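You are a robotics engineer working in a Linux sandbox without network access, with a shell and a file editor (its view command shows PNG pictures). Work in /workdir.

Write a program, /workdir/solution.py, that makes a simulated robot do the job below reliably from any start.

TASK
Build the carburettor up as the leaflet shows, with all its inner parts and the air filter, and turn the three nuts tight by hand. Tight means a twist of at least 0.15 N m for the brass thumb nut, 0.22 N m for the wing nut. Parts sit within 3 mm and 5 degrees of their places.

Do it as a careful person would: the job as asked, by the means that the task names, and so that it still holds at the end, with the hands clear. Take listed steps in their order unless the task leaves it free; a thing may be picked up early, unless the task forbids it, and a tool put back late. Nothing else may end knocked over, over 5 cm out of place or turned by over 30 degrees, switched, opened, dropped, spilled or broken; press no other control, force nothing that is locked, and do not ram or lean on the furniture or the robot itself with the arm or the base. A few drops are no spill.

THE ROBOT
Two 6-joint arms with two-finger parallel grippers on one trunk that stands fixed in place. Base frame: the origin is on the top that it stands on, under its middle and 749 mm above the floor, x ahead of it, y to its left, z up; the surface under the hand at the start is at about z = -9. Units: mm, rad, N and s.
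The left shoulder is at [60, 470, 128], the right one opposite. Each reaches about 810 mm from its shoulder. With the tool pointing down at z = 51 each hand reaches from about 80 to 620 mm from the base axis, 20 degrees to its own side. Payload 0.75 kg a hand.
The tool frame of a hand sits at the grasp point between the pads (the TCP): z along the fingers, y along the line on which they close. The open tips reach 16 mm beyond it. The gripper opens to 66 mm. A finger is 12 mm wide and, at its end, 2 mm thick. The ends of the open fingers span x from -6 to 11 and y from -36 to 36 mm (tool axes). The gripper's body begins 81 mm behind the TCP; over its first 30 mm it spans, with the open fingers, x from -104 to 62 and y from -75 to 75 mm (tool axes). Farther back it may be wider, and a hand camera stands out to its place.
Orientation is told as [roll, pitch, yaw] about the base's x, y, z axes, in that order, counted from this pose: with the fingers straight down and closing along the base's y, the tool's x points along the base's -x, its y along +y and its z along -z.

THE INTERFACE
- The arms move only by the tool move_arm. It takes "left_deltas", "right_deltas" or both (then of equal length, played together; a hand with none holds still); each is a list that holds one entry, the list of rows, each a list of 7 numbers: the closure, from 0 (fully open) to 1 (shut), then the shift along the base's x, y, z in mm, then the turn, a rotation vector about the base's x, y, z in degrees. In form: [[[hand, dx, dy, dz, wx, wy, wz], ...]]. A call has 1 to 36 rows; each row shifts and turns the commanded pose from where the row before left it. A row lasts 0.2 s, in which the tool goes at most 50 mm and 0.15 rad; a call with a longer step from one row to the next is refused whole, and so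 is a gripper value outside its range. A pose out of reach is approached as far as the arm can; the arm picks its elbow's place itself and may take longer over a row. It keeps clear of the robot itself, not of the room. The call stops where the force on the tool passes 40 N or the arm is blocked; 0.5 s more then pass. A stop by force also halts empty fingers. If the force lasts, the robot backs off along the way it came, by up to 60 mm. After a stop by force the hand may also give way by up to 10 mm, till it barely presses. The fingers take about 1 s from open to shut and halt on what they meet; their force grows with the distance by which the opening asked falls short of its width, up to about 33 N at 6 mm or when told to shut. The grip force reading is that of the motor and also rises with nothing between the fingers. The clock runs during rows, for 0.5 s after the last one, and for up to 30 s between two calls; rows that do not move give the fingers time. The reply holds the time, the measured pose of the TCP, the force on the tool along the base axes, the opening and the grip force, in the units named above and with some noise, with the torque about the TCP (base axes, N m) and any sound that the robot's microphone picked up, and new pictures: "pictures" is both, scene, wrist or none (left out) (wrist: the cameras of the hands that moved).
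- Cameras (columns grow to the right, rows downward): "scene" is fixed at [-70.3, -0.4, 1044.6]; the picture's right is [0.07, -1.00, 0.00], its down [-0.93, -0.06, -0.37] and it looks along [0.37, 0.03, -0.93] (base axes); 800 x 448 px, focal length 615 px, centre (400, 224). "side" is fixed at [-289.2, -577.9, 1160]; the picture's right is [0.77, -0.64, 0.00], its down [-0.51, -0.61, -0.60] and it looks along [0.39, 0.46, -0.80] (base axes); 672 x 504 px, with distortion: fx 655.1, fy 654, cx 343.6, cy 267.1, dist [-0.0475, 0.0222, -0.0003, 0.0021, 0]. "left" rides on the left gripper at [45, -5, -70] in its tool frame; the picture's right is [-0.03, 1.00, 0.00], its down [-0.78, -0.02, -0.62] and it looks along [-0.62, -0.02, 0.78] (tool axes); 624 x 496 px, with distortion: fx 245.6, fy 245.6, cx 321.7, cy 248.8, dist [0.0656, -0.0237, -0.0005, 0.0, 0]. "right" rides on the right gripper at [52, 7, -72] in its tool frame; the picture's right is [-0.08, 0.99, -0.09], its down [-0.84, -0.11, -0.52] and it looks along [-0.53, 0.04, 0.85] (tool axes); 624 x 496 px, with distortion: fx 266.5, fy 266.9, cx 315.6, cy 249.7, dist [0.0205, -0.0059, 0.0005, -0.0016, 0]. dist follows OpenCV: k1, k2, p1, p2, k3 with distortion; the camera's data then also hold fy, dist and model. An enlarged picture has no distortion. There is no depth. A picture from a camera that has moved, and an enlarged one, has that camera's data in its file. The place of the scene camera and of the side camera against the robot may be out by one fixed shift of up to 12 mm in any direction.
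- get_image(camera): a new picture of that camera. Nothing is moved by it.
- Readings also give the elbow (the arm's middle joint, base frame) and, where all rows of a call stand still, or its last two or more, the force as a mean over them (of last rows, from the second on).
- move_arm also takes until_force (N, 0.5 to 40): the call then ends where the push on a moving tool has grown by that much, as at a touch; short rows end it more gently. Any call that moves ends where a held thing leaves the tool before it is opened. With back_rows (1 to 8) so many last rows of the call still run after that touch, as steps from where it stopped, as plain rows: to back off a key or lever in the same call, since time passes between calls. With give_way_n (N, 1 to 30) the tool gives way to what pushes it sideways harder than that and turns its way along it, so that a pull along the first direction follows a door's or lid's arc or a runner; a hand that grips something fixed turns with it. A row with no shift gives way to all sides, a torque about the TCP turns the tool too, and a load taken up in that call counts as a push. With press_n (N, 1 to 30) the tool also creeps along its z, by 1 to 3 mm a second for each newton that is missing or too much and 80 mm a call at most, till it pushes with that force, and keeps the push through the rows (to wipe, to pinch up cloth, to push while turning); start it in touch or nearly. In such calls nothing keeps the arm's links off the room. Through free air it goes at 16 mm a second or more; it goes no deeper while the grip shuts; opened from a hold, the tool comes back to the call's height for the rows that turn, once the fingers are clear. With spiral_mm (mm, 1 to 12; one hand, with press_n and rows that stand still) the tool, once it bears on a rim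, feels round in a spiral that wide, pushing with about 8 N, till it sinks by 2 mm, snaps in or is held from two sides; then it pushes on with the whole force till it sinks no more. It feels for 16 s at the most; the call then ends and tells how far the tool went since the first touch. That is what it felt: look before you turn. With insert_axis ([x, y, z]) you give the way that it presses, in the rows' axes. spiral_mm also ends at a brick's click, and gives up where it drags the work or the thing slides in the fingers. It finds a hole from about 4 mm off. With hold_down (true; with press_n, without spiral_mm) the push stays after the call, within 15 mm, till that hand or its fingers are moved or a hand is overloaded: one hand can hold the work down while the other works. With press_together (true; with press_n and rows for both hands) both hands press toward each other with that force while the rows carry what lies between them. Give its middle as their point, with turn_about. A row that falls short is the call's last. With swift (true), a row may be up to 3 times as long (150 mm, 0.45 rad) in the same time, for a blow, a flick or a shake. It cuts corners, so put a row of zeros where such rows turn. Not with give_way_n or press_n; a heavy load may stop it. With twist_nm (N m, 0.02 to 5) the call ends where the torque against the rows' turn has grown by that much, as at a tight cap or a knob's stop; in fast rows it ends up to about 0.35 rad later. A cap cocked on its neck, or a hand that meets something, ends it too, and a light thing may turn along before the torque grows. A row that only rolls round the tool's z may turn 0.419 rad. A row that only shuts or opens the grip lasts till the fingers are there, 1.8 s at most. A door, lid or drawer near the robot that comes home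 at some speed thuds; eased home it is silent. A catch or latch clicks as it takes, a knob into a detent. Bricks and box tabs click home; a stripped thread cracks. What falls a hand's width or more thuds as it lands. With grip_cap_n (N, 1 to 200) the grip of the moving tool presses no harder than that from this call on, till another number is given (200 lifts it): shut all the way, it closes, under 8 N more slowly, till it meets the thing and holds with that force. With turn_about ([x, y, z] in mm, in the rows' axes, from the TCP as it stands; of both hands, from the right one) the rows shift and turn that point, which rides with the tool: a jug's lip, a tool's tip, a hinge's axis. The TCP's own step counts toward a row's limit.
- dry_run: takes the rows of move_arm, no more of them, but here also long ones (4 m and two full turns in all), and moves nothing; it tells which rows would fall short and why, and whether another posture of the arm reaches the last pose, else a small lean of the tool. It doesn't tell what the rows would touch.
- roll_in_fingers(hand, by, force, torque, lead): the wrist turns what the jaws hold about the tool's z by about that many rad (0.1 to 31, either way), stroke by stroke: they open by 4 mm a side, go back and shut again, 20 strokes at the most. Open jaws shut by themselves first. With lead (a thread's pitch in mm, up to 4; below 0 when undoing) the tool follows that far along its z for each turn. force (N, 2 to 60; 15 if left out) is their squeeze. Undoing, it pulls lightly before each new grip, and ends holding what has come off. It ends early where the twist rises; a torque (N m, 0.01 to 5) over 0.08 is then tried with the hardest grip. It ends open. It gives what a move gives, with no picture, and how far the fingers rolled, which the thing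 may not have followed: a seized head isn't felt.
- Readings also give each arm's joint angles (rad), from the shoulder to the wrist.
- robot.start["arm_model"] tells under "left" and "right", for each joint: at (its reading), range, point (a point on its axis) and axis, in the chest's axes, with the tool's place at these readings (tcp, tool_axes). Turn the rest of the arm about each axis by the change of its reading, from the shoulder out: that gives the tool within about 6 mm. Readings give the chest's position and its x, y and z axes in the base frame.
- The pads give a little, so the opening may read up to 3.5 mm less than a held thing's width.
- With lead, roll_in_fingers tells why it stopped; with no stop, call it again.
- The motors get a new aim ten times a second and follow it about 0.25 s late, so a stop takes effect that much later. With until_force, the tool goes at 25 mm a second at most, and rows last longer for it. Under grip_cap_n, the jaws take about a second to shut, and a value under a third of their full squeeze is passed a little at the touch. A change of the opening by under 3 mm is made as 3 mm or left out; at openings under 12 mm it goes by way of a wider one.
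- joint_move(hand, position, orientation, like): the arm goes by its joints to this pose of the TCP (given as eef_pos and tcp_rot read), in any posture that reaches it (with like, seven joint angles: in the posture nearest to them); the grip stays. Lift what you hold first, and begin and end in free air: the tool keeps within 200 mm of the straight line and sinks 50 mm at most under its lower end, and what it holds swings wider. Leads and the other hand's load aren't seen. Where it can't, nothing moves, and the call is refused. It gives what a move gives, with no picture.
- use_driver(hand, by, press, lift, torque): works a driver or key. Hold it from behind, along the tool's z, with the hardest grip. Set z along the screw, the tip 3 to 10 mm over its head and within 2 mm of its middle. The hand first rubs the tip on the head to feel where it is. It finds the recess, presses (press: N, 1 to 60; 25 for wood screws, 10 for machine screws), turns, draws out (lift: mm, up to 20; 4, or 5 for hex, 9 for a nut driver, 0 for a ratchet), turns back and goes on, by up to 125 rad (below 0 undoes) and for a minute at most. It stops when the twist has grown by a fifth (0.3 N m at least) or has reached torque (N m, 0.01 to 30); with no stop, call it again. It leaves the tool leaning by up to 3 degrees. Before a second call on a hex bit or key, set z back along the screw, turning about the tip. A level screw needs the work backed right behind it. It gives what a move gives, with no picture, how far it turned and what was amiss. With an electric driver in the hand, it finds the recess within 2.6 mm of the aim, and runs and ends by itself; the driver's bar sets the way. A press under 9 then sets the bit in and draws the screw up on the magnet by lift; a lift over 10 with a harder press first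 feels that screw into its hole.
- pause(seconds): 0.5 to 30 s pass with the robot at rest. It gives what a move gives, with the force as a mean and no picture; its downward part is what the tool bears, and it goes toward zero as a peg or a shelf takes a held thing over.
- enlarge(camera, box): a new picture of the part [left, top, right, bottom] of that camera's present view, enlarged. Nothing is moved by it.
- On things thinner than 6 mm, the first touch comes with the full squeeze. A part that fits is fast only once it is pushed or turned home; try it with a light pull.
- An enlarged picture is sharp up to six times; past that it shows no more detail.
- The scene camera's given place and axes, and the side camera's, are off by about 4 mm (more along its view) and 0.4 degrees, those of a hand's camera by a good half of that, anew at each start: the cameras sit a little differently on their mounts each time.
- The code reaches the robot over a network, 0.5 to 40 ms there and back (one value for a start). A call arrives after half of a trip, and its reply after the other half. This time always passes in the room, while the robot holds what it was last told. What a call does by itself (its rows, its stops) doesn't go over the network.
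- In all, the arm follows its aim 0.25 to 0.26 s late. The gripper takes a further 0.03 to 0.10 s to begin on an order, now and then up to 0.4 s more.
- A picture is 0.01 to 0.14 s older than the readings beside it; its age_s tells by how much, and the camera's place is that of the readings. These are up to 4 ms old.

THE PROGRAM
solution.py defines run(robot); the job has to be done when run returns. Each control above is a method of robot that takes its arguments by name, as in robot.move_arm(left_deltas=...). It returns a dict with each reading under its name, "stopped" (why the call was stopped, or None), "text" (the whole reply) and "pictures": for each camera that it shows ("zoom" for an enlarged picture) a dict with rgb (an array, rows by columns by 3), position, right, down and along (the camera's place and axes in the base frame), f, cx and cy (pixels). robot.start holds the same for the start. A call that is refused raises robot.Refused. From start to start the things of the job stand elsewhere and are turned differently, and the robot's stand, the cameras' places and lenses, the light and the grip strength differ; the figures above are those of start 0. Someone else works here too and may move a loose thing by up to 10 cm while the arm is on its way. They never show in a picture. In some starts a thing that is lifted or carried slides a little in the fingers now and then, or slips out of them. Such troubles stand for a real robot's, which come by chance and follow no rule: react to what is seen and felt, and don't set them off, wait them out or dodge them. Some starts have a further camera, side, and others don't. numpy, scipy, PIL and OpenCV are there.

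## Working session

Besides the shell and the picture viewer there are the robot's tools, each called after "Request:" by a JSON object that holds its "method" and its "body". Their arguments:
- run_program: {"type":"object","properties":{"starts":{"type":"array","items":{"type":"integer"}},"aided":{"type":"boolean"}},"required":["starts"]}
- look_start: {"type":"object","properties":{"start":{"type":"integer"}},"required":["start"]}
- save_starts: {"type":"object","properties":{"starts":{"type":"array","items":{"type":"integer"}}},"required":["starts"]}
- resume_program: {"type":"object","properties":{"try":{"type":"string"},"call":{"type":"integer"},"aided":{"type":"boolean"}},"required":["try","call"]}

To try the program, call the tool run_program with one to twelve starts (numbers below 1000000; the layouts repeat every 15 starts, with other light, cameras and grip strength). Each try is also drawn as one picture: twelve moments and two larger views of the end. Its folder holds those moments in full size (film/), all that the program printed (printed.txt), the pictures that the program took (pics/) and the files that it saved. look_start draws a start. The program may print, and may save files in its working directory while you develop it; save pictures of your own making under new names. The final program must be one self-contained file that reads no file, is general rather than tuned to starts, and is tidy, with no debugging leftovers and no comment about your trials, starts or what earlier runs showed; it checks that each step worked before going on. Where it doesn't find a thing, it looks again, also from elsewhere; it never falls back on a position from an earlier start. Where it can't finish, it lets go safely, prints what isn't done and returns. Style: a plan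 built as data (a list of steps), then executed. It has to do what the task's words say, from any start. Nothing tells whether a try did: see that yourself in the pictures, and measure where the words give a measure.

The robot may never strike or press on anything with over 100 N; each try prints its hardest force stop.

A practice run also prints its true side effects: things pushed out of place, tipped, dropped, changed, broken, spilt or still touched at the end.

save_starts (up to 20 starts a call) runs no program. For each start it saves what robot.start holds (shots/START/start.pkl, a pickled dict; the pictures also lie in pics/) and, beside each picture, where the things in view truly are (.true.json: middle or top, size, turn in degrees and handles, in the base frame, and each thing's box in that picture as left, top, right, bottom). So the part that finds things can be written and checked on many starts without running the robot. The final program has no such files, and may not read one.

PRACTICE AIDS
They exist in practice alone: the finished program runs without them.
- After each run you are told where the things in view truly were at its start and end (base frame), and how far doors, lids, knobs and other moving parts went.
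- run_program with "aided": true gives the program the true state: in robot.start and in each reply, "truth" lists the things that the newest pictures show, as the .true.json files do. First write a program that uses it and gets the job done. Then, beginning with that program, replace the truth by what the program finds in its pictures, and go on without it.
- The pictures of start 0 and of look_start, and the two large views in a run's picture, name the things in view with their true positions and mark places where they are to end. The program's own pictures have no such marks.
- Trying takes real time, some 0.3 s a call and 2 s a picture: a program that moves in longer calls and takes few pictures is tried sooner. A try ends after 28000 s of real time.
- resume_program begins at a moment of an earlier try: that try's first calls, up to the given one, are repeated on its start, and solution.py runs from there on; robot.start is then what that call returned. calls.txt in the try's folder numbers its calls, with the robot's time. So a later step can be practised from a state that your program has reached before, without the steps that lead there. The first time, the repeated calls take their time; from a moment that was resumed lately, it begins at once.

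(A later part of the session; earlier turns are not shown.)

```bash
cd /workdir; for r in 196 209 211 224 239 220; do echo "== $r"; grep -E "(scene|side) body|\|camera|confirm rack|inspect pump" runs/044_start$r/log.txt | head -7 | cut -c1-130; done; echo; ./lg 044_start196 2 6 6 | grep -vE "follow|placed| body |settled" | cut -c1-130; echo; ./lg 044_start209 1 11 11 | grep -vE "search|TRACE|TEXT" | cut -c1-140 | head -60
```

```text
== 196
2|25|  pic 1 scene body 0.82 [ 3.49 3.46 -22.71 -0.41 -0.25 0.14]
2|26|  pic 2 side body 0.60 [ 7.08 2.21 -1.58 -0.09 0.11 -0.33]
1|54|camera scene True [-15.43 -1.71 -7.9 0. 0.01 0. ]
1|54|camera side True [-6.55 -3.74 -7.54 0. 0. 0.01]
1|56|  pic 19 confirm rack 0.51 [176.45 319.03 -8.5 ] [-2.75 -6.1 2.7 0.49 2.41 -0.37]
1|144|  pic 20 inspect pump spring 0.80 [ 5.29 -3.49 0.69 0.8 3.71 -1.43] []
1|148|  pic 21 inspect pump spring 0.92 [ 3.47 -1.17 0.36 -1.38 -1.59 2.63] []
== 209
2|25|  pic 1 scene body 0.89 [-0.95 0.11 3.97 0.37 -0.21 -0.03]
2|26|  pic 2 side body 0.82 [ 9.87 5.77 -7.76 -0.01 -0.11 0.28]
1|58|camera scene True [ 9.01 4.74 -0.29 -0. 0. 0.01]
1|58|camera side True [0.97 4.33 2.86 0. 0. 0. ]
1|60|  pic 22 confirm rack 0.56 [235.09 352.47 -6.17] [-4.11 0.6 -1.32 1.68 1.76 -0.36]
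1|62|  pic 23 inspect pump spring 0.92 [ 1.17 -1.06 0.6 1.45 -1.07 0.24] []
1|65|  pic 24 inspect pump spring 0.93 [ 0.21 -0.39 0.22 -0.38 0.47 -0.03] []
== 211
2|25|  pic 1 scene body 0.79 [ -4.82 5.52 -36.39 0.28 -1.6 0.15]
2|26|  pic 2 side body 0.15 [ -6.06 -30.88 -19.86 -1.98 -1.07 5.52]
1|54|camera scene True [ 6.55 -3.42 -1.4 -0.01 0.02 -0.01]
2|55|  pic 17 side body 0.16 [-7.01 25.32 15.38 0.68 3.44 -1.99]
1|55|camera side False [0. 0. 0. 0. 0. 0.]
1|57|  pic 20 confirm rack 0.52 [195.42 320.28 -7.49] [ 3.68 0.55 1. 0.13 -1.78 -0.52]
1|59|  pic 21 inspect pump spring 0.93 [ 2.94 1.99 0.09 0.45 -1.22 -0.27] []
== 224
2|25|  pic 1 scene body 0.84 [ 0.87 -0.69 4.22 -0.1 -0.89 -0.05]
2|26|  pic 2 side body 0.31 [ 9.81 -2.41 -1.25 -0.3 -0.04 0.12]
1|55|camera scene True [-2.33 -1.72 -3.73 -0. 0.01 0. ]
2|56|  pic 17 side body 0.26 [16.21 7.69 6.98 1.11 -0.01 0.6 ]
1|56|camera side False [0. 0. 0. 0. 0. 0.]
1|58|  pic 20 confirm rack 0.38 [232.94 353.3 -7.14] [-3.86 0.88 -3.35 0.27 -0.92 -1.13]
1|60|  pic 21 inspect pump spring 0.94 [-3.84 0.62 -1.09 0.56 -0.36 -0.09] []
== 239
2|25|  pic 1 scene body 0.87 [-0.26 0.23 1.66 0.64 0. -0.03]
2|26|  pic 2 side body 0.85 [ 6.22 -6.09 -3.62 -0.25 -0.09 0.08]
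1|58|camera scene True [-2.88 -6.92 1.01 -0.01 0. 0.01]
1|58|camera side True [-0.82 -8.78 -0.17 0. 0. 0.01]
1|60|  pic 22 confirm rack 0.49 [235.13 353.4 -8. ] [-4.17 0.14 -2.15 1.67 -0.37 -0.15]
1|62|  pic 23 inspect pump spring 0.91 [-2.86 0.5 -0.41 3.36 -0.93 0.64] []
1|65|  pic 24 inspect pump spring 0.94 [ 0.12 -1.22 0.37 -1.28 0.19 -0.26] []
== 220
2|25|  pic 1 scene body 0.83 [-1.23 -0.67 5.63 0.44 -0.2 0.06]
2|26|  pic 2 side body 0.80 [ 1.59 2.12 -4.11 0.05 -0.2 -0.01]
1|54|camera scene True [-1.83 -2.73 -4.52 -0.01 0. -0. ]
1|54|camera side True [-4.18 -8.19 -3.5 -0. 0. -0. ]
1|56|  pic 19 confirm rack 0.65 [193.04 286.07 -12.05] [ 2.58 -1.51 -2.63 0.15 -1.28 -0.11]
1|58|  pic 20 inspect pump spring 0.86 [-0.32 1.57 1.37 1. 3.22 -0.33] []
1|61|  pic 21 inspect pump spring 0.91 [ 0.04 0.2 0.41 -0.22 -0.28 0. ] []

56|STEP 6 pump spring t=113 cpu=57
142|  plan pump spring 10.30 left [-0.95 -0.24 1.03 -0.01 0.75 0.34] tilt 1.36
142|  travel left [176.05 305.39 70.98] spare 12.80 rows 5
144|  pic 20 inspect pump spring 0.80 [ 5.29 -3.49 0.69 0.8 3.71 -1.43] []
148|  pic 21 inspect pump spring 0.92 [ 3.47 -1.17 0.36 -1.38 -1.59 2.63] []
152|  at grip left [-0.26 -0.52 -0.62]
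153|  shut 13.10 of 14.38
154|  travel left [168.02 69.02 116.45] spare 2.63 rows 10
155|  watcher 3.98 [ 122.39 -153. 146.32]
155|  travel right [ 122.39 -153. 146.32] spare 19.02 rows 21
158|  surprise left 192.25
159|  surprise right 34.23
159|  pic 24 load 0.47 [-4.59 -4.62 -4.57 -0.57 -1.6 -0. ]
159|  pic 25 load 0.47 [-4.59 -4.62 -4.57 -0.57 -1.6 -0. ]
159|  line up [ 5.54 4.43 -6.63 0.9 1.46 0. ] support 0.47
165|  surprise left 189.91
166|  pic 28 load 0.50 [ 0.13 -1.04 -3.45 -23.71 -8.97 0.91]
166|  pic 29 load 0.50 [ 0.13 -1.04 -3.45 -23.71 -8.97 0.91]
166|  line up [-0.25 1.5 3.5 23.59 9.27 0. ] support 0.50
172|  surprise left 142.74
173|  pic 32 load 0.48 [ 0.55 0.28 -5.18 -2.69 1.53 0.2 ]
173|  pic 33 load 0.48 [ 0.55 0.28 -5.18 -2.69 1.53 0.2 ]
173|  line up [-1.01 0.37 5.54 2.6 -1.43 0. ] support 0.48
179|  surprise left 151.75
180|  pic 36 load 0.50 [-1.09 0.1 -0.24 -0.74 -0.63 0.23]
180|  pic 37 load 0.50 [-1.09 0.1 -0.24 -0.74 -0.63 0.23]
180|  line up [ 1. 0.19 1.61 1.76 -0.11 0. ] support 0.50
185|  surprise left 151.74
186|  pic 40 load 0.52 [-0.24 -0.47 -0.75 -0.46 1.21 -0.28]
186|  pic 41 load 0.52 [-0.24 -0.47 -0.75 -0.46 1.21 -0.28]
186|  line up [ 0.8 0.77 2.46 1.59 -1.24 0. ] support 0.52
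190|  surprise left 163.00
191|  pic 44 load 0.47 [ 0.13 -0.08 0.4 0.3 -0.46 0.03]
191|  pic 45 load 0.47 [ 0.13 -0.08 0.4 0.3 -0.46 0.03]
191|  line up [ 0.18 0.45 0.98 0.66 -0.48 0. ] support 0.47
192|  down to 16.15 left [-0.35 0.99 0.2 0.09 0.08 0.08]
193|  down to 6.00 left [-0.03 -0.53 0.22 -0.24 0.18 0.17]
194|  surprise left 135.77
195|  pic 48 load 0.59 [ 0.83 0.44 -0.59 -2.39 1.89 0.01]
195|  pic 49 load 0.59 [ 0.83 0.44 -0.59 -2.39 1.89 0.01]
195|  height 5.23 enough 9.00 0.59
200|  surprise left 150.17
201|  pic 52 seat 0.55 [ 0.4 0.95 11.91 -0.08 -0.5 0. ]
201|  pic 53 seat 0.55 [ 0.4 0.95 11.91 -0.08 -0.5 0. ]

89|STEP 11 top cover t=166 cpu=67
130|  pic 45 trace 0.12 [ -81.84 -377.25 49.21] lean 114
148|  pic 48 trace 0.02 [ -38.81 -306.71 53.2 ] lean 21
166|  pic 51 trace 0.17 [ -91.26 -118.1 51.31] lean 13
184|  pic 54 trace 0.04 [393.73 423.93 26.42] lean 8
203|  pic 57 trace 0.08 [-78.15 -18.92 48.47] lean 28
221|  pic 60 trace 0.12 [-21. 105.68 49.95] lean 120
227|  pic 62 confirm top cover 0.67 [ -74.06 -121.74 -1.85] [ 0.62 5.65 2.7 -0.33 -0.5 0.44]
227|  plan top cover 2.73 right [ 2.33 0.33 0.44 -0.92 1.05 2.16] tilt 43.72
229|  pic 63 inspect top cover 0.73 [-4.01 -1.74 -1.54 0.41 -0.73 -0.13] [0.57 0.16]
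232|  pic 64 inspect top cover 0.74 [-0.51 -0.07 0.51 0.3 -0.06 0.16] [0.59 0.13]
239|  shut 38.10 of 37.71
241|MISHAP the right arm did not get there (stopped in row 19 (right hand): the held thing left the tool; the commanded pose is now the meas
242|  lost at [ 51.76 -109.92 167.05] 0.00
264|  pic 67 trace 0.47 [ 17.27 -109.87 35.05] lean 9
268|  pic 69 confirm top cover 0.71 [ 22.44 -124.38 -1.32] [ 0.3 0.94 0.03 0.61 0.26 -0.12]
280|  plan top cover 3.25 right [ 2.13 0.22 0.65 -1.05 0.91 -0.94] tilt 43.78
282|  pic 70 inspect top cover 0.77 [-4.7 -0.59 0.53 -0.82 0.07 -0.09] [0.64 0.22]
285|  pic 71 inspect top cover 0.75 [ 0.19 0.61 0.14 -0.01 -0.04 -0.01] [0.63 0.23]
290|  shut 38.10 of 37.71
292|MISHAP the right arm did not get there (stopped in row 4 (right hand): the held thing left the tool; the commanded pose is now the measu
293|  lost at [ 51.47 -108.16 130.68] 0.00
315|  pic 74 trace 0.21 [ 20.88 -114. 66.82] lean 26
319|  pic 76 confirm top cover 0.69 [ 3.4 -131.4 -1.1] [ 0.82 0.74 0.6 0.15 0.24 -0.13]
331|  plan top cover 3.10 right [ 2.17 0.24 0.58 -0.96 1. 2.2 ] tilt 43.76
333|  pic 77 inspect top cover 0.73 [-3.74 -1.91 -2.49 0.01 -0.91 -0.15] [0.56 0.14]
336|  pic 78 inspect top cover 0.68 [-0.33 -0.02 0.06 0.45 0.07 0.28] [0.54 0.15]
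341|  shut 38.10 of 37.71
343|MISHAP the right arm did not get there (stopped in row 12 (right hand): the held thing left the tool; the commanded pose is now the meas
344|  lost at [ -13.9 -255.49 82.02] 0.00
366|  pic 81 trace 0.12 [ -22.73 -234.35 75.01] lean 26
370|  pic 83 confirm top cover 0.71 [ -20.87 -201.75 -0.79] [ 0.31 -1.18 0.38 0.5 -1.65 -0.15]
370|  plan top cover 2.73 right [ 2.32 0.26 0.57 -0.74 1.25 2.44] tilt 45.38
372|  pic 84 inspect top cover 0.74 [-4.87 -0.78 -2.18 -0.19 0.64 0.06] [0.6 0.15]
375|  pic 85 inspect top cover 0.69 [-0.32 -0.05 0.29 -0.24 -0.24 -0.13] [0.56 0.13]
380|  shut 38.10 of 37.71
382|MISHAP the right arm did not get there (stopped in row 30 (right hand): the held thing left the tool; the commanded pose is now the meas
383|  lost at [180.13 82.26 152.4 ] 0.00
406|  pic 91 trace 0.16 [140.42 172.79 99.57] lean 3
427|  pic 95 trace 0.15 [247.8 4.93 51.39] lean 15
446|  pic 98 trace 0.13 [291.59 -0.81 38.18] lean 173
468|  pic 101 trace 0.12 [264.16 -48.18 47.87] lean 171
491|  pic 105 trace 0.08 [326.76 -13.75 44.27] lean 157
531|  pic 110 trace 0.01 [ -88.38 -222.4 50.7 ] lean 156
549|  pic 113 trace 0.04 [419.9 418.12 42.78] lean 23
569|  pic 116 trace 0.08 [-66.65 24.55 40.71] lean 111
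587|  pic 119 trace 0.07 [-23.77 81.21 50.22] lean 114
612|  pic 124 trace 0.06 [ 244.3 -100.24 43.53] lean 23
641|  pic 138 confirm top cover 0.15 [ 59.96 -404.54 0.1 ] [ 19.93 -29.84 7.99 -2.77 1.98 1.72]
668|MISHAP the top cover is nowhere to be seen
672|RESULT 2 left
672|END t=1557 cpu=762
```

```bash
cd /workdir && wc -l src/*.py && cat src/40_calibration.py
```

```text
   104 src/10_geometry.py
    50 src/15_kinematics.py
   231 src/20_shapes.py
   116 src/25_parts.py
   227 src/30_vision.py
   114 src/35_search.py
   120 src/40_calibration.py
   246 src/50_arm.py
   290 src/60_bench.py
   331 src/70_planning.py
   185 src/75_scout.py
   478 src/80_job.py
    39 src/90_plan.py
  2531 total
# ---------------------------------------------------------------------------------------------
# Calibration: where the body, the cameras and the hands truly are
# ---------------------------------------------------------------------------------------------

UNKNOWNS = {
    "body": [30, 30, 20, 0, 0, 0.1],
    "scale": [0.03, 0, 0, 0, 0, 0],
    **{name: [8, 8, 8, 0.006, 0.006, 0.006] for name in ("scene", "side")},
    **{side: [3, 2.5, 3.5, 0.004, 0.004, 0.004] for side in SHOULDERS},
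    **{side + " joints": [0.015, 0.015, 0.015, 0.04, 0.04, 0.04] for side in SHOULDERS},
}
PLAY = 0.001
USUAL_SCALE = 0.96


@dataclass
class Sighting:
    """The body (at scale 1) or a camera's own fingers, in that camera's frame."""
    camera: str
    seen: np.ndarray
    noise: np.ndarray
    joints: np.ndarray
    moment: int
    fingers: bool
    slopes: np.ndarray = None


class Calibration:
    """Least squares over all sightings for the UNKNOWNS, with a Gaussian process for the play."""

    def __init__(self, start):
        self.mounts = {name: camera_pose(data) for name, data in start["pictures"].items()}
        for side in SHOULDERS:
            self.mounts[side] = inverse(read_pose(start, side)) @ self.mounts[side]
        self.prior = np.concatenate(list(UNKNOWNS.values())) ** 2
        self.begin(pose())

    def begin(self, body):
        self.first_body, self.sightings = body, []
        self.state, self.spread, self.pulls = np.zeros(len(self.prior)), np.diag(self.prior), np.zeros((0, 6))

    def value(self, name, state=None):
        first = 6 * list(UNKNOWNS).index(name)
        return (self.state if state is None else state)[..., first:first + 6]

    @property
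    def body(self):
        return nudged(self.first_body, self.value("body"))

    @property
    def scale(self):
        return USUAL_SCALE + self.value("scale")[0]

    def knows(self, camera):
        """Tells whether this camera has been tied to the body."""
        return any(one.camera == camera and not one.fingers for one in self.sightings)

    def mount(self, camera):
        """A fixed camera in the base frame, a hand's camera in the tool's frame."""
        return nudged(self.mounts[camera], self.value(camera))

    def likeness(self, side, joints, moment):
        """How far each sighting shares its play with this posture at this moment."""
        return np.array([(one.camera == side) * (0.25 * (one.moment == moment) + 0.75 * np.exp(
            -norm(one.joints - joints) / 1.5 - abs(one.moment - moment) / 40)) for one in self.sightings])

    def offsets(self, side, joints, moment):
        """True minus read joint angles."""
        play = self.likeness(side, joints, moment) @ self.pulls
        return self.value(side + " joints") + PLAY * play

    def error(self, sighting):
        camera = self.mount(sighting.camera)
        if sighting.fingers:
            return difference(camera @ sighting.seen, pose())
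        if sighting.camera in SHOULDERS:
            joints = sighting.joints + self.value(sighting.camera + " joints")
            camera = tool_at(sighting.camera, joints) @ camera
        return difference(camera @ scaled(sighting.seen, self.scale), self.body)

    def play_slopes(self, sighting):
        if sighting.camera not in SHOULDERS:
            return np.zeros((6, 6))
        return self.value(sighting.camera + " joints", sighting.slopes) * PLAY

    def add(self, camera, picture, found, joints=np.zeros(6), moment=0, fingers=False):
        """Takes in a fit, unless it contradicts what is known."""
        seen = scaled(inverse(picture.frame) @ found.frame, 1 if fingers else 1 / self.scale)
        floor = [0.1] * 3 + ([0.02] * 3 if fingers else [0.002, 0.002, 0.001])
        new = Sighting(camera, seen, found.spread + np.diag(floor) ** 2, joints, moment, fingers)
        state, error, errors = self.state, self.error(new), []
        for step in np.eye(len(state)):
            self.state = state + 1e-5 * step
            errors.append(self.error(new))
        self.state, new.slopes = state, (errors - error).T / 1e-5
        play = self.play_slopes(new)
        expected = new.slopes @ self.spread @ new.slopes.T + play @ play.T + new.noise
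        self.surprise = error @ np.linalg.solve(expected, error)  #D
        if error @ np.linalg.solve(expected, error) > 45:
            return False
        self.sightings = self.sightings[:30] + self.sightings[30:][-30:] + [new]
        self.solve()
        return True

    def solve(self):
        slopes = np.vstack([one.slopes for one in self.sightings])
        play = np.vstack([self.play_slopes(one) for one in self.sightings])
        alike = [self.likeness(one.camera, one.joints, one.moment) for one in self.sightings]
        gain = (slopes * self.prior).T
        weights = np.linalg.inv(slopes @ gain + play @ play.T * np.kron(alike, np.ones((6, 6)))
                                + block_diag(*[one.noise for one in self.sightings]))
        for _ in range(3):
            errors = np.concatenate([self.error(one) for one in self.sightings])
            pulls = weights @ (slopes @ self.state - errors)
            self.state = gain @ pulls
        self.evidence = np.linalg.slogdet(weights)[1] - pulls @ (slopes @ self.state - errors)  #D
        self.spread = np.diag(self.prior) - gain @ weights @ gain.T
        self.pulls = (play * pulls[:, None]).reshape(-1, 6, 6).sum(1)
```

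```bash
cd /workdir && cat src/75_scout.py
```

```text
# ---------------------------------------------------------------------------------------------
# Scouting: moving the hands about to find the body and the parts
# ---------------------------------------------------------------------------------------------

PARKED = {"left": upright(300, 660, 290, 0.6) @ FINGERS_DOWN, "right": upright(300, -640, 290, -0.6) @ FINGERS_DOWN}
BEHIND_POLE = (-100, 0, 0)
TRACED = 0.52
MOST_TRACES = 9
CALIBRATION_VIEWS = [(0, 130, 200, 0.3), (0, 45, 190, 0), (1.3, 45, 180, 0), (-1.3, 45, 180, 0), (0.7, 130, 150, 0.45)]


class Scout:
    def __init__(self, robot):
        self.robot, self.bench = robot, Bench(robot)

    def park(self, arm):
        if norm(difference(PARKED[arm.side], arm.tool)) > 40:
            travel(self.bench, arm, PARKED[arm.side])

    def go(self, arm, goal, *later):
        """Takes an arm to the goal. The other one makes way for that, and for these later poses."""
        bench, other = self.bench, self.bench.other(arm)
        route = plan_route(bench, arm, goal)
        tools = [raised(tool, 30) for tool in (goal, *later)]
        if route[0] < 0 or clearance(bench, [(BULK, other.tool)], tools, WIDE_OPEN, arm.load) < 30:
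            self.park(other)
            route = None
        travel(bench, arm, goal, route)

    def get_ready(self):
        bench = self.bench
        for arm in bench.arms.values():
            arm.follow(joint_path(arm.side, [arm.joints, lifted(arm.side, arm.joints, 290, 0),
                                             joints_for(arm.side, PARKED[arm.side])]), careful=False)
            arm.fix_aim()
        pictures = {camera: bench.overview(camera) for camera in bench.fixed}
        if not bench.find_body(pictures.values()):
            raise Missing("the carburettor's body is not in sight")
        for camera in bench.fixed:
            bench.look_at_body(camera, bench.body[:3, 3], 100, doubt=12)
        bench.find_leaflet(pictures.values())
        for arm in bench.arms.values():
            self.calibrate(arm)
            self.park(arm)
        dbg("calibrated", bench.body[:3, 3], yaw_of(bench.body) / DEG, "scale", 100 * bench.scale, "level", bench.level, len(bench.calibration.sightings), *[bench.calibration.value(s + " joints") / DEG for s in SHOULDERS])  #D
        for camera, picture in pictures.items():
            if not bench.calibration.knows(camera):
                bench.look_at_body(camera, bench.body[:3, 3], 100, doubt=12, enough=0.4)
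            dbg("camera", camera, bench.calibration.knows(camera), bench.calibration.value(camera))  #D
            picture.frame = bench.camera_frame(camera)
        bench.find_leaflet(pictures.values())
        bench.take_stock(list(pictures.values()))
        for rack in [one for one in bench.loose if one.kind is RACK]:
            rack.likeness = min(rack.likeness, SURE)  #D
            if rack.likeness <= SURE:
                rack.frame = max(rack, self.look_closely(rack), key=attrgetter("likeness")).frame
            bench.loose += [Thing(part, rack.frame @ scaled(slot, bench.scale)) for part, slot in RACK_SLOTS]

    def calibrate(self, arm):
        """Looks at the body from several sides, and at the fingers against it."""
        bench, fingers = self.bench, 0
        arm.open_to(WIDE_OPEN)
        for k, (turn, back, up, tilt) in enumerate(CALIBRATION_VIEWS):
            point = bench.body[:3, 3]
            heading = heading_to(arm.side, point)
            tools = [upright(*point, heading) @ pose(turn=(0, -lean, 0)) @ viewpoint((0, 0, 0), turn, back, up, tilt)
                     for lean in np.arange(0, 0.9, 0.1)]
            tools = [tool for tool in tools if strain(arm.side, tool) < 3
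                     and clearance(bench, bench.obstacles(arm), [tool], WIDE_OPEN) > 25]
            with suppress(Mishap):
                for tool in tools[:1]:
                    travel(bench, arm, tool)
                    bench.look_at_body(arm.side, point, 110 if k < 2 else 85, doubt=(18, 12, 8, 5, 5)[k])
                    if fingers < 2:
                        fingers += bench.look_at_fingers(arm)
        if not bench.calibration.knows(arm.side):
            raise Mishap(f"the {arm.side} hand's camera does not see the body")

    def hover(self, point, distance, turn=0.0):
        """Brings a free hand's camera to look down at the point from this far. Returns that arm."""
        bench = self.bench
        options = [(arm, viewpoint(point, heading_to(arm.side, point) + turn + extra,
                                   distance * np.sin(0.38 + tilt), distance * np.cos(0.38 + tilt), tilt),
                    4 * abs(tilt) + abs(extra))
                   for arm in bench.arms.values() if not arm.load
                   for extra in (0, 0.7, -0.7, 1.5, -1.5, 2.4, -2.4) for tilt in (0, 0.25, 0.5, -0.3)]
        cost, best = cheapest(
            [(cost + strain(arm.side, tool), (arm, tool)) for arm, tool, cost in options],
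            lambda one: crowding(clearance(bench, bench.things(), [one[1]], WIDE_OPEN) - 15, 20))
        with suppress(Mishap):
            if cost < NEVER:
                arm, tool = best
                arm.closure = 0.0
                self.go(arm, tool)
                return arm
        return None

    def views(self, near):
        """Pictures to search in: around the point, from the fixed cameras, then all over the bench."""
        bench = self.bench
        first = [] if near is None else [(np.r_[near[:2], bench.level], turn) for turn in (0, 1.2)]
        sweep = at_height(lattice((300, 150), (450, 150)) + (150, 0), bench.level)
        sweep = sweep[np.all([solid.distance(frame, sweep) > 10 for solid, frame in bench.fixtures], axis=0)]
        sweep = sorted(sweep, key=lambda point: norm(point - (BEHIND_POLE if near is None else near)))
        for point, turn in first + [(None, 0)] + [(point, 0) for point in sweep]:
            if point is None:
                for arm in bench.arms.values():
                    self.park(arm)
                yield [bench.overview(camera) for camera in bench.fixed]
            elif arm := self.hover(point, 270, turn):
                yield [bench.look(arm.side, point, 140)]

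    def look_closely(self, thing):
        """The thing as a hand's camera shows it from close above."""
        bench, radius = self.bench, self.bench.solid(thing.kind).radius
        point = bench.middle(thing)
        arm = self.hover(point, 160 + radius) or self.hover(point, 270)
        if not arm:
            return replace(thing, likeness=0.0)
        picture = bench.look(arm.side, point, radius + 45)
        area = at_height(lattice((25, 1.5), (25, 1.5)) * max(1, radius / 45) + point[:2], bench.level)
        score, frame = max(candidates(picture, thing.kind, bench.scale, area, 3),
                           key=itemgetter(0), default=(0.0, thing.frame))
        dbg_pic(picture, [(bench.solid(thing.kind), frame)], f"confirm {thing.kind.name} {score:.2f} {frame[:3, 3]} {difference(frame, thing.frame) * [1, 1, 1, 57, 57, 57]}")  #D
        return Thing(thing.kind, frame, score)

    def confirm(self, step, thing):
        """Tells whether the thing is the step's part, and corrects its pose and likeness."""
        seen = self.look_closely(thing)
        thing.likeness, thing.frame = seen.likeness, seen.frame
        if 0.45 < thing.likeness < 0.6:
            traced = self.trace(step, thing.frame)
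            if traced.likeness > max(thing.likeness, TRACED):
                thing.likeness, thing.frame = traced.likeness, traced.frame
        return thing.likeness > 0.45

    def trace(self, step, frame):
        """Looks from three sides for the step's part, fallen from this pose. Returns the likeliest find."""
        bench, pictures, solid = self.bench, [], self.bench.solid(step.kind)
        point = apply(frame, solid.middle)
        point[2] = (point[2] + bench.level) / 2
        for turn in 1.4, -1.4, 0:
            arm = self.hover(point, 240, turn)
            if arm and norm(point - bench.body[:3, 3]) < 90:
                pictures += bench.looks_at_body([arm.side], point, 125, [(solid, bench.seat(step))], pieces=2)
            elif arm:
                pictures.append(bench.look(arm.side, point, 125, pieces=2))
        if not pictures:
            return Thing(step.kind, frame, 0.0)
        dbg_trace(self, step, frame, pictures)  #D
        thing = bench.fallen(step.kind, frame, pictures, bench.seat(step))
        for picture in pictures: dbg_pic(picture, [(bench.solid(step.kind), thing.frame)], f"trace {thing.likeness:.2f} {bench.middle(thing)} lean {lean_of(thing.frame) / DEG:.0f}", level=1 + (picture is not pictures[-1]))  #D
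        return thing

    def search(self, step, frame, fallen):
        """Looks for the step's part, last seen at this pose if at all. It may stand upright or lie anyhow."""
        bench, kind, points = self.bench, step.kind, []
        finds = [self.trace(step, frame)] if fallen else []
        if finds and finds[0].likeness >= TRACED:
            return finds[0]
        for pictures in self.views(None if frame is None else frame[:3, 3]):
            areas = [bench.free_area(picture) for picture in pictures]
            found = bench.survey(pictures, kind, areas)
            for picture in pictures: dbg_pic(picture, [(bench.solid(kind), t.frame) for t in found], f"search {[round(t.likeness, 2) for t in found]} {bench.blots(picture, bench.free_area(picture), kind).round()}")  #D
            for thing in found[:3]:
                if self.confirm(step, thing):
                    return thing
            for point in np.concatenate([bench.blots(*view, kind) for view in zip(pictures, areas)]):
                if len(points) < MOST_TRACES and all(norm(point - one) > 50 for one in points):
                    points.append(point)
                    finds.append(self.trace(step, pose(point)))
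                    if finds[-1].likeness >= TRACED:
                        return finds[-1]

        def credit(thing):
            """A faint likeness counts for less far from where the part was, and in its seat, which looks like it."""
            way = 0 if frame is None else norm((thing.frame - frame)[:2, 3])
            in_seat = norm((thing.frame - bench.seat(step))[:2, 3]) < 5
            return thing.likeness - (0.06 + way / 200 if in_seat else way / 3000)

        if finds and credit(thing := max(finds, key=credit)) > 0.37:
            return thing
        raise Missing(f"the {kind.name} is nowhere to be seen")
```

```bash
cd /workdir && ./lg 044_start196 2 0 70 | cut -c1-220 | head -150
```

```text
56|STEP 6 pump spring t=113 cpu=57
142|  plan pump spring 10.30 left [-0.95 -0.24 1.03 -0.01 0.75 0.34] tilt 1.36
142|  travel left [176.05 305.39 70.98] spare 12.80 rows 5
143|   follow l 5 miss [1.31 2.8 2.04] q [-12.73 11.18 -0.36 -0.23 -9.93 -8.53] way [-1. 1. 1. -1. -1. 1.] aim [ 0. -0. 0.03 -0.01 0.03 0.03]
144|  pic 20 inspect pump spring 0.80 [ 5.29 -3.49 0.69 0.8 3.71 -1.43] []
145|   follow l 5 miss [ 0.13 -0.24 -0.32] q [-1.73 -2.78 1.09 2.9 0.21 -6.78] way [ 1. 1. -1. -1. -1. 1.] aim [-0.01 -0.01 -0.02 0.03 -0.01 0.04]
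146|   follow l 7 miss [-1.44 -1.71 -0.42] q [15.08 -5.87 3.92 -7.83 -2.09 21.41] way [-1. 1. 1. 1. -1. 1.] aim [-0.01 -0.01 0.01 0.05 -0.05 0.04]
147|   follow l 7 miss [-0.44 0.29 -0.92] q [-0.56 -0.85 -3.34 2.23 4.33 -0.37] way [-1. 1. 1. 1. -1. 1.] aim [-0.01 -0.01 0. -0.03 -0.01 0.04]
147|  settled 2 [ 0.44 -0.29 0.92]
148|  pic 21 inspect pump spring 0.92 [ 3.47 -1.17 0.36 -1.38 -1.59 2.63] []
150|   follow l 2 miss [-0.57 -1.32 0.08] q [ 3.92 -3.34 3.51 2.93 -2.12 0.56] way [ 1. 1. 1. 1. -1. 1.] aim [-0.01 -0.01 0.01 -0.02 -0.01 0.04]
151|   follow l 7 miss [ 0.14 0.81 -0.25] q [-0.03 -0.12 -0.76 -4.96 -0.9 6.61] way [-1. 1. 1. 1. -1. 1.] aim [-0.01 -0.01 0.02 -0.02 -0.01 0.04]
152|   follow l 7 miss [ 0.44 0.41 -0.65] q [-3.28 -2.75 -0.35 1.11 1.84 -0.41] way [-1. 1. 1. 1. -1. 1.] aim [-0.01 -0.01 0.01 -0.05 0.02 0.04]
152|  settled 2 [-0.44 -0.41 0.65]
152|  at grip left [-0.26 -0.52 -0.62]
153|  shut 13.10 of 14.38
154|   follow l 5 miss [-1.12 0. -0.88] q [ 2.11 -3.59 -0.29 2.64 -1.55 3.04] way [-0. -1. -1. 1. 1. -1.] aim [-0.01 -0.01 0.02 -0.05 0.02 0.04]
154|  travel left [168.02 69.02 116.45] spare 2.63 rows 10
155|   follow l 10 miss [1.75 1.04 1.89] q [ -6.93 7.53 -4.54 5.32 3.71 -10.92] way [-1. 1. -1. 1. 1. -1.] aim [-0.01 -0.01 0.01 -0.05 0.01 0.04]
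155|  watcher 3.98 [ 122.39 -153. 146.32]
155|  travel right [ 122.39 -153. 146.32] spare 19.02 rows 21
156|   follow r 21 miss [0.15 2.88 0.99] q [ 0.16 -8.49 9.19 -4.75 0.97 0.62] way [ 1. -1. 1. 1. -1. 1.] aim [-0. -0.09 -0.06 0.36 0.01 -0. ]
157|   follow l 4 miss [-0.72 0.79 -0.42] q [-1.39 3.53 -6.72 5.94 4.95 -3.93] way [-1. 1. 1. 1. -1. -1.] aim [-0. -0. 0.02 -0.1 0.04 0.03]
158|  pic 22 left body 0.88 [ 6.14 1.68 -1.58 2.08 3.88 0.34]
158|  surprise left 192.25
159|  pic 23 right body 0.80 [ 4.72 -2.1 0.94 -0.33 -0.27 -0.07]
159|  surprise right 34.23
159|  placed left 0.88 0.48 [ 5.38 1.89 -1.21 0.01 0.04 0.17]
159|  placed right 0.80 0.80 [-0.14 -0.85 0.3 -0.22 -0.27 0.04]
159|  pic 24 load 0.47 [-4.59 -4.62 -4.57 -0.57 -1.6 -0. ]
159|  pic 25 load 0.47 [-4.59 -4.62 -4.57 -0.57 -1.6 -0. ]
159|  line up [ 5.54 4.43 -6.63 0.9 1.46 0. ] support 0.47
160|   follow l 7 miss [-0.78 -1.51 0.11] q [ 2.8 -2.52 4. -0.02 0.38 4.48] way [-1. 1. 1. 1. -1. -1.] aim [-0. -0. 0.01 -0.13 0.04 0.03]
161|   follow l 7 miss [-0.58 -0.31 -0.29] q [ 1.46 -2.03 2.05 0.1 -2.2 3.15] way [-1. 1. 1. 1. -1. -1.] aim [-0. -0.01 0. -0.11 0.03 0.04]
162|   follow l 7 miss [ 1.32 -0.51 -0.29] q [-3.72 -3.12 3.51 2.54 -0.66 -1.09] way [-1. 1. 1. 1. -1. -1.] aim [-0. -0.01 0.01 -0.11 0.02 0.04]
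163|   follow l 7 miss [ 0.62 -0.71 -0.99] q [-0.59 -4.53 3.18 -0.76 0.09 0.41] way [-1. 1. 1. 1. -1. -1.] aim [-0. -0.01 0. -0.12 0.03 0.04]
164|   follow l 7 miss [ 0.02 -0.41 -0.09] q [ 1.12 -1.44 1.84 -2.09 -0.58 3.69] way [-1. 1. 1. 1. -1. -1.] aim [-0. -0. 0. -0.12 0.03 0.04]
164|  settled 5 [-0.02 0.41 0.09]
165|  pic 26 left body 0.85 [ 6.76 0.74 -1.35 1.76 3.75 0.31]
165|  surprise left 189.91
166|  pic 27 right body 0.77 [-0.15 -0.92 0.33 -0.27 -0.37 0.01]
166|  placed left 0.85 0.53 [ 6.36 0.77 0.38 0.02 -0.01 0.02]
166|  placed right 0.77 0.77 [-0.14 -0.78 0.28 -0.16 -0.21 0.02]
166|  pic 28 load 0.50 [ 0.13 -1.04 -3.45 -23.71 -8.97 0.91]
166|  pic 29 load 0.50 [ 0.13 -1.04 -3.45 -23.71 -8.97 0.91]
166|  line up [-0.25 1.5 3.5 23.59 9.27 0. ] support 0.50
167|   follow l 7 miss [-1.17 1.27 -2.28] q [ 0.56 -3.84 -3.76 2.47 -2.67 -0.42] way [-1. 1. 1. 1. -1. -1.] aim [-0. -0.01 0. -0.12 0.03 0.04]
168|   follow l 7 miss [-0.67 -0.03 -0.58] q [ 1.95 -2.33 1.31 -1. -2.2 0.25] way [-1. 1. 1. 1. -1. -1.] aim [-0. -0.01 0. -0.12 0.04 0.03]
169|   follow l 7 miss [-0.67 0.17 0.42] q [ 0.25 2.3 -2.46 2.43 0.86 -0.94] way [-1. 1. 1. 1. -1. -1.] aim [-0. -0. 0. -0.12 0.03 0.04]
170|   follow l 7 miss [-0.27 0.87 -0.08] q [ 0.37 0.96 -2.71 -0.85 -1.44 0.63] way [-1. 1. 1. 1. -1. -1.] aim [-0. -0.01 0. -0.12 0.04 0.03]
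171|   follow l 7 miss [ 0.43 -0.73 -0.38] q [ 0.41 -4.38 6.11 -1.82 -2.92 0.58] way [-1. 1. 1. 1. -1. -1.] aim [-0. -0.01 0.01 -0.12 0.04 0.03]
171|  settled 5 [-0.43 0.73 0.38]
172|  pic 30 left body 0.86 [6.17 1.33 0.88 1.38 4.5 0.08]
172|  surprise left 142.74
173|  pic 31 right body 0.76 [-0.16 -0.79 0.32 -0.2 -0.26 0.09]
173|  placed left 0.86 0.77 [ 6.04 1.29 1.23 -0.08 0.08 -0.09]
173|  placed right 0.76 0.76 [-0.14 -0.68 0.27 -0.13 -0.17 0.07]
173|  pic 32 load 0.48 [ 0.55 0.28 -5.18 -2.69 1.53 0.2 ]
173|  pic 33 load 0.48 [ 0.55 0.28 -5.18 -2.69 1.53 0.2 ]
173|  line up [-1.01 0.37 5.54 2.6 -1.43 0. ] support 0.48
174|   follow l 7 miss [0.41 0.77 0.06] q [-0.87 5.43 -8.27 -1.27 6.65 -1.85] way [-1. 1. 1. 1. -1. -1.] aim [-0. -0. 0. -0.12 0.03 0.04]
175|   follow l 7 miss [0.41 1.07 0.36] q [-0.95 6.82 -9.66 -1.54 6.7 -0.13] way [-1. 1. 1. 1. -1. -1.] aim [-0. -0.01 0.01 -0.11 0.03 0.04]
176|   follow l 7 miss [ 0.51 -0.03 -0.64] q [-1.44 -0.47 -1.12 0.76 2.5 0.92] way [-1. 1. 1. 1. -1. -1.] aim [-0. -0.02 0.01 -0.1 0.03 0.04]
177|   follow l 7 miss [-0.19 -1.03 -0.64] q [ 0.21 -1.84 1.78 2. 3. 1.75] way [-1. 1. 1. 1. -1. -1.] aim [-0. -0.02 0.01 -0.1 0.03 0.04]
178|   follow l 7 miss [-0.29 -0.23 0.96] q [-0.25 -2.15 6.2 2.36 -7.07 2.66] way [-1. 1. 1. 1. -1. -1.] aim [-0. -0.02 0.01 -0.1 0.03 0.04]
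178|  settled 5 [ 0.29 0.23 -0.96]
179|  pic 34 left body 0.86 [ 6.07 1.45 0.83 1.38 4.4 -0.07]
179|  surprise left 151.75
180|  pic 35 right body 0.77 [-0.17 -0.75 0.32 -0.15 -0.2 0.05]
180|  placed left 0.86 0.74 [ 5.98 1.5 0.92 -0.09 0.07 -0.17]
180|  placed right 0.77 0.77 [-0.07 -0.32 0.16 -0.1 -0.14 0.04]
180|  pic 36 load 0.50 [-1.09 0.1 -0.24 -0.74 -0.63 0.23]
180|  pic 37 load 0.50 [-1.09 0.1 -0.24 -0.74 -0.63 0.23]
180|  line up [ 1. 0.19 1.61 1.76 -0.11 0. ] support 0.50
181|   follow l 7 miss [-0.32 -0.59 0.05] q [-0.12 0.65 -0.2 2.72 2.67 1.11] way [-1. 1. 1. 1. -1. -1.] aim [-0. -0.01 0.01 -0.11 0.03 0.04]
182|   follow l 7 miss [-0.42 0.01 0.25] q [ 1.22 -1.62 2.9 -0.68 -4.21 1.76] way [-1. 1. 1. 1. -1. -1.] aim [-0. -0.01 0.01 -0.11 0.03 0.04]
183|   follow l 7 miss [-0.32 1.41 -0.75] q [ 0.99 0.44 -4.91 -2.8 -1.51 0.96] way [-1. 1. 1. 1. -1. -1.] aim [-0. -0.01 0.01 -0.11 0.03 0.04]
184|   follow l 7 miss [-0.02 -0.09 -0.75] q [-0.19 1.56 -4.48 0.62 5.99 0.47] way [-1. 1. 1. 1. -1. -1.] aim [-0. -0.01 0.01 -0.11 0.03 0.04]
184|  settled 4 [0.02 0.09 0.75]
185|  pic 38 left body 0.86 [6.05 1.9 0.76 1.42 4.42 0.04]
185|  surprise left 151.74
186|  pic 39 right body 0.77 [-0.08 -0.31 0.17 -0.12 -0.17 0.05]
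186|  placed left 0.86 0.73 [ 5.97 1.83 0.88 -0.06 0.06 -0.16]
186|  placed right 0.77 0.77 [-0.06 -0.24 0.14 -0.09 -0.12 0.04]
186|  pic 40 load 0.52 [-0.24 -0.47 -0.75 -0.46 1.21 -0.28]
186|  pic 41 load 0.52 [-0.24 -0.47 -0.75 -0.46 1.21 -0.28]
186|  line up [ 0.8 0.77 2.46 1.59 -1.24 0. ] support 0.52
187|   follow l 7 miss [ 1. -0.02 -0.04] q [-1.3 -0.86 1.56 -1.91 -0.2 0.19] way [-1. 1. 1. 1. -1. -1.] aim [-0. -0.02 0.01 -0.1 0.03 0.04]
188|   follow l 7 miss [-0.6 0.48 -0.74] q [ 1.82 2.36 -6.49 -1.89 4.64 0.2 ] way [-1. 1. 1. 1. -1. -1.] aim [-0. -0.01 0.01 -0.1 0.03 0.04]
189|   follow l 7 miss [0.3 0.08 0.06] q [-1.39 -1.13 1.78 1.58 -2.11 -2.7 ] way [-1. 1. 1. 1. -1. -1.] aim [-0. -0.02 0.01 -0.1 0.03 0.04]
189|  settled 3 [-0.3 -0.08 -0.06]
190|  pic 42 left body 0.84 [5.9 2.08 0.12 1.43 4.55 0.01]
190|  surprise left 163.00
191|  pic 43 right body 0.77 [-0.08 -0.34 0.18 -0.11 -0.13 0.04]
191|  placed left 0.84 0.69 [ 5.79 1.98 0.26 -0.04 0.07 -0.21]
191|  placed right 0.77 0.77 [-0.07 -0.29 0.16 -0.08 -0.09 0.04]
191|  pic 44 load 0.47 [ 0.13 -0.08 0.4 0.3 -0.46 0.03]
191|  pic 45 load 0.47 [ 0.13 -0.08 0.4 0.3 -0.46 0.03]
191|  line up [ 0.18 0.45 0.98 0.66 -0.48 0. ] support 0.47
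192|   follow l 5 miss [ 0.41 -1.01 -0.15] q [ 0.44 -2.88 5.17 -1.47 -0.34 -1.16] way [-0. 1. 1. 0. -1. 1.] aim [-0. -0.02 0.01 -0.1 0.03 0.04]
192|  down to 16.15 left [-0.35 0.99 0.2 0.09 0.08 0.08]
193|   follow l 6 miss [ 0.03 0.55 -0.26] q [ 1.64 -0.7 -0.44 -4.63 -1.96 -0.22] way [ 1. 1. 1. -1. -1. 0.] aim [-0. -0.02 0.01 -0.1 0.03 0.04]
193|  down to 6.00 left [-0.03 -0.53 0.22 -0.24 0.18 0.17]
194|  pic 46 left body 0.86 [ 7.55 1.47 -0.1 0.66 4.24 -0.33]
194|  surprise left 135.77
195|  pic 47 right body 0.67 [-0.15 -0.36 0.2 -0.08 -0.15 0.08]
195|  placed left 0.86 0.78 [ 7.23 1.43 0.4 -0.13 0.09 -0.18]
195|  placed right 0.67 0.68 [-0.12 -0.31 0.18 -0.05 -0.11 0.07]
195|  pic 48 load 0.59 [ 0.83 0.44 -0.59 -2.39 1.89 0.01]
195|  pic 49 load 0.59 [ 0.83 0.44 -0.59 -2.39 1.89 0.01]
195|  height 5.23 enough 9.00 0.59
198|   follow l 4 miss [ 0.1 -0.11 -0.85] q [-0.35 -2.01 0.39 0.45 0.64 0.66] way [ 0. -1. -1. 0. 1. -1.] aim [-0. -0.02 0.01 -0.1 0.03 0.04]
200|  pic 50 left body 0.86 [ 6.44 1.9 0.83 1.46 4.31 -0.02]
200|  surprise left 150.17
201|  pic 51 right body 0.67 [-0.02 -0.13 0.12 -0.07 -0.12 -0. ]
201|  placed left 0.86 0.70 [ 6.37 1.9 0.67 0.03 0.06 -0.18]
201|  placed right 0.67 0.66 [-0.01 -0.1 0.1 -0.06 -0.09 0. ]
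201|  pic 52 seat 0.55 [ 0.4 0.95 11.91 -0.08 -0.5 0. ]
201|  pic 53 seat 0.55 [ 0.4 0.95 11.91 -0.08 -0.5 0. ]
201|STEP 11 top cover t=209 cpu=68
201|  plan top cover 2.30 right [ 2.06 -0.36 1.2 -0.78 0.52 1.48] tilt 28.32
201|  travel right [ 20.3 -247.64 123.17] spare 6.60 rows 7
202|   follow r 7 miss [-0.19 -1.94 1.9 ] q [-5.33 12.18 -0.14 -3.74 -9.95 3.07] way [ 1. -1. 1. -1. 1. 1.] aim [ 0. -0.09 -0.02 0.36 0.02 -0. ]
203|  pic 54 inspect top cover 0.77 [ 4.83 -0.86 3.28 0.08 0.04 0.36] [0.63 0.15]
204|   follow r 4 miss [0.53 1.3 0.04] q [ 6.9 -0.86 -1.22 1.59 9.73 2.56] way [-1. 1. 1. -1. -1. 1.] aim [-0. -0.07 -0.06 0.37 0.04 -0. ]
205|   follow r 7 miss [0.19 0.52 0.85] q [ 3.66 -1.04 4.72 -6.3 -3.46 13.19] way [-1. 1. 1. -1. -1. 1.] aim [-0.02 -0.09 -0.06 0.42 -0.04 -0.02]
205|  settled 1 [-0.19 -0.52 -0.85]
206|  pic 55 inspect top cover 0.76 [-0.27 -0. 0.25 0.07 0.32 0.23] [0.62 0.12]
208|   follow r 5 miss [ 0.44 -1.8 -1.12] q [-10.68 0.54 -6.31 19.5 -6.04 -31.26] way [-1. 1. 1. -1. -1. 1.] aim [-0.03 -0.1 -0.12 0.51 -0.07 -0.02]
209|   follow r 7 miss [ 0.77 -1.5 -1.9 ] q [ 5.32 -3.13 -2.3 -14.38 2.62 19.86] way [-1. 1. 1. -1. -1. 1.] aim [-0.02 -0.12 0.45 0.07 0.04 -0. ]
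210|   follow r 7 miss [-1.53 -1.7 0.5 ] q [-9.16 7.92 -2.88 -8.54 -3.84 5.91] way [-1. 1. 1. -1. -1. 1.] aim [-0.02 -0.11 0.13 0.3 0.01 -0.01]
211|   follow r 7 miss [-1.03 -0.8 0.3 ] q [-8.16 2.87 -0.82 0.36 -4.51 -8.09] way [-1. 1. 1. -1. -1. 1.] aim [-0.02 -0.1 0.01 0.35 0.02 -0. ]
212|   follow r 7 miss [ 0.17 0.3 -0.2 ] q [ 3.71 -1.29 0.33 -2.45 3.31 7.09] way [-1. 1. 1. -1. -1. 1.] aim [-0.01 -0.1 0.04 0.32 0.04 0. ]
212|  settled 4 [-0.17 -0.3 0.2 ]
212|  at grip right [ 0.15 0.05 -0.35]
213|  shut 36.80 of 36.23
214|   follow r 5 miss [-2.45 1.18 -0.61] q [ 0.24 -10.05 6.5 -13.56 5.93 15.52] way [-0. -1. -1. 1. 1. -1.] aim [-0.01 -0.1 0.01 0.35 0.03 -0. ]
214|  travel left [300. 660. 290.] spare 3.41 rows 25
215|   follow l 25 miss [ 1.45 -2.33 2.88] q [11.65 4.23 5.08 -4.54 -1.56 6.49] way [ 1. -1. 1. 1. -1. 1.] aim [-0. -0.02 0.01 -0.1 0.03 0.04]
215|  travel right [167.67 117.78 158.25] spare 1.27 rows 27
216|   follow r 27 miss [-0.31 -1.76 9.07] q [ -1.74 17.72 -4.12 6.38 -1.13 -13.95] way [-1. 1. -1. 1. 1. -1.] aim [-0.02 -0.11 0.08 0.33 -0.01 -0.02]
216|  watcher 3.50 [132.3 274.57 212.64]
216|  travel left [132.3 274.57 212.64] spare 20.05 rows 17
217|   follow l 17 miss [-1.31 -1.18 4.54] q [13.59 6.63 6.5 -7.85 2.66 10.41] way [-1. -1. 1. -1. -1. -1.] aim [-0.01 -0.02 0.01 -0.1 -0.05 0.03]
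218|   follow r 5 miss [-0.29 0.24 3.78] q [-1.27 5.84 -0.11 3.05 2.11 -9.6 ] way [-1. 1. 1. 1. -1. -1.] aim [-0.04 -0.11 0.01 0.45 -0.05 -0.02]
219|  pic 56 right body 0.74 [-0.7 0.38 0.43 0.03 -0. 0.02]
220|  pic 57 left body 0.78 [-0.73 2.29 -2.92 1.07 2.2 -0.15]
220|  surprise left 48.20
220|  placed right 0.74 0.77 [-0.26 0.17 0.24 0. -0. 0. ]
220|  placed left 0.78 0.59 [-0.87 2.78 -1.62 0.05 0.26 0.04]
```

```bash
cd /workdir && cat lg; ls; ls runs 2>/dev/null | tail -12; d=$(ls -d */044_start196 2>/dev/null || find . -maxdepth 2 -name '044_start196'); echo $d; head -120 $d/printed.txt | grep -v follow | cut -c1-220
```

```text
#!/bin/bash
# lg run [level] [from-step] [to-step]
awk -F'|' -v L=${2:-1} -v A=${3:--1} -v B=${4:-99} 'BEGIN{s=-1} $3~/^STEP/{split($3,w," "); s=w[2]} $1<=L && s>=A && s<=B {sub(/^[^|]*\|/,""); print}' /workdir/runs/$1/log.txt | cut -c1-${W:-260}
build.py
dev
ev
exp.py
final_042.py
lg
m.py
pics
runs
sh.py
shots
solution.py
src
src_bak1
src_bak2
src_bak3
src_bak4
src_bak5
src_bak6
src_bak7
src_bak8
start0
tm.py
v
043_start198
043_start200
043_start201
043_start204
043_start206
043_start209
044_start196
044_start209
044_start211
044_start220
044_start224
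044_start239
runs/044_start196
Trouble: the top cover is not seen in its seat.
```

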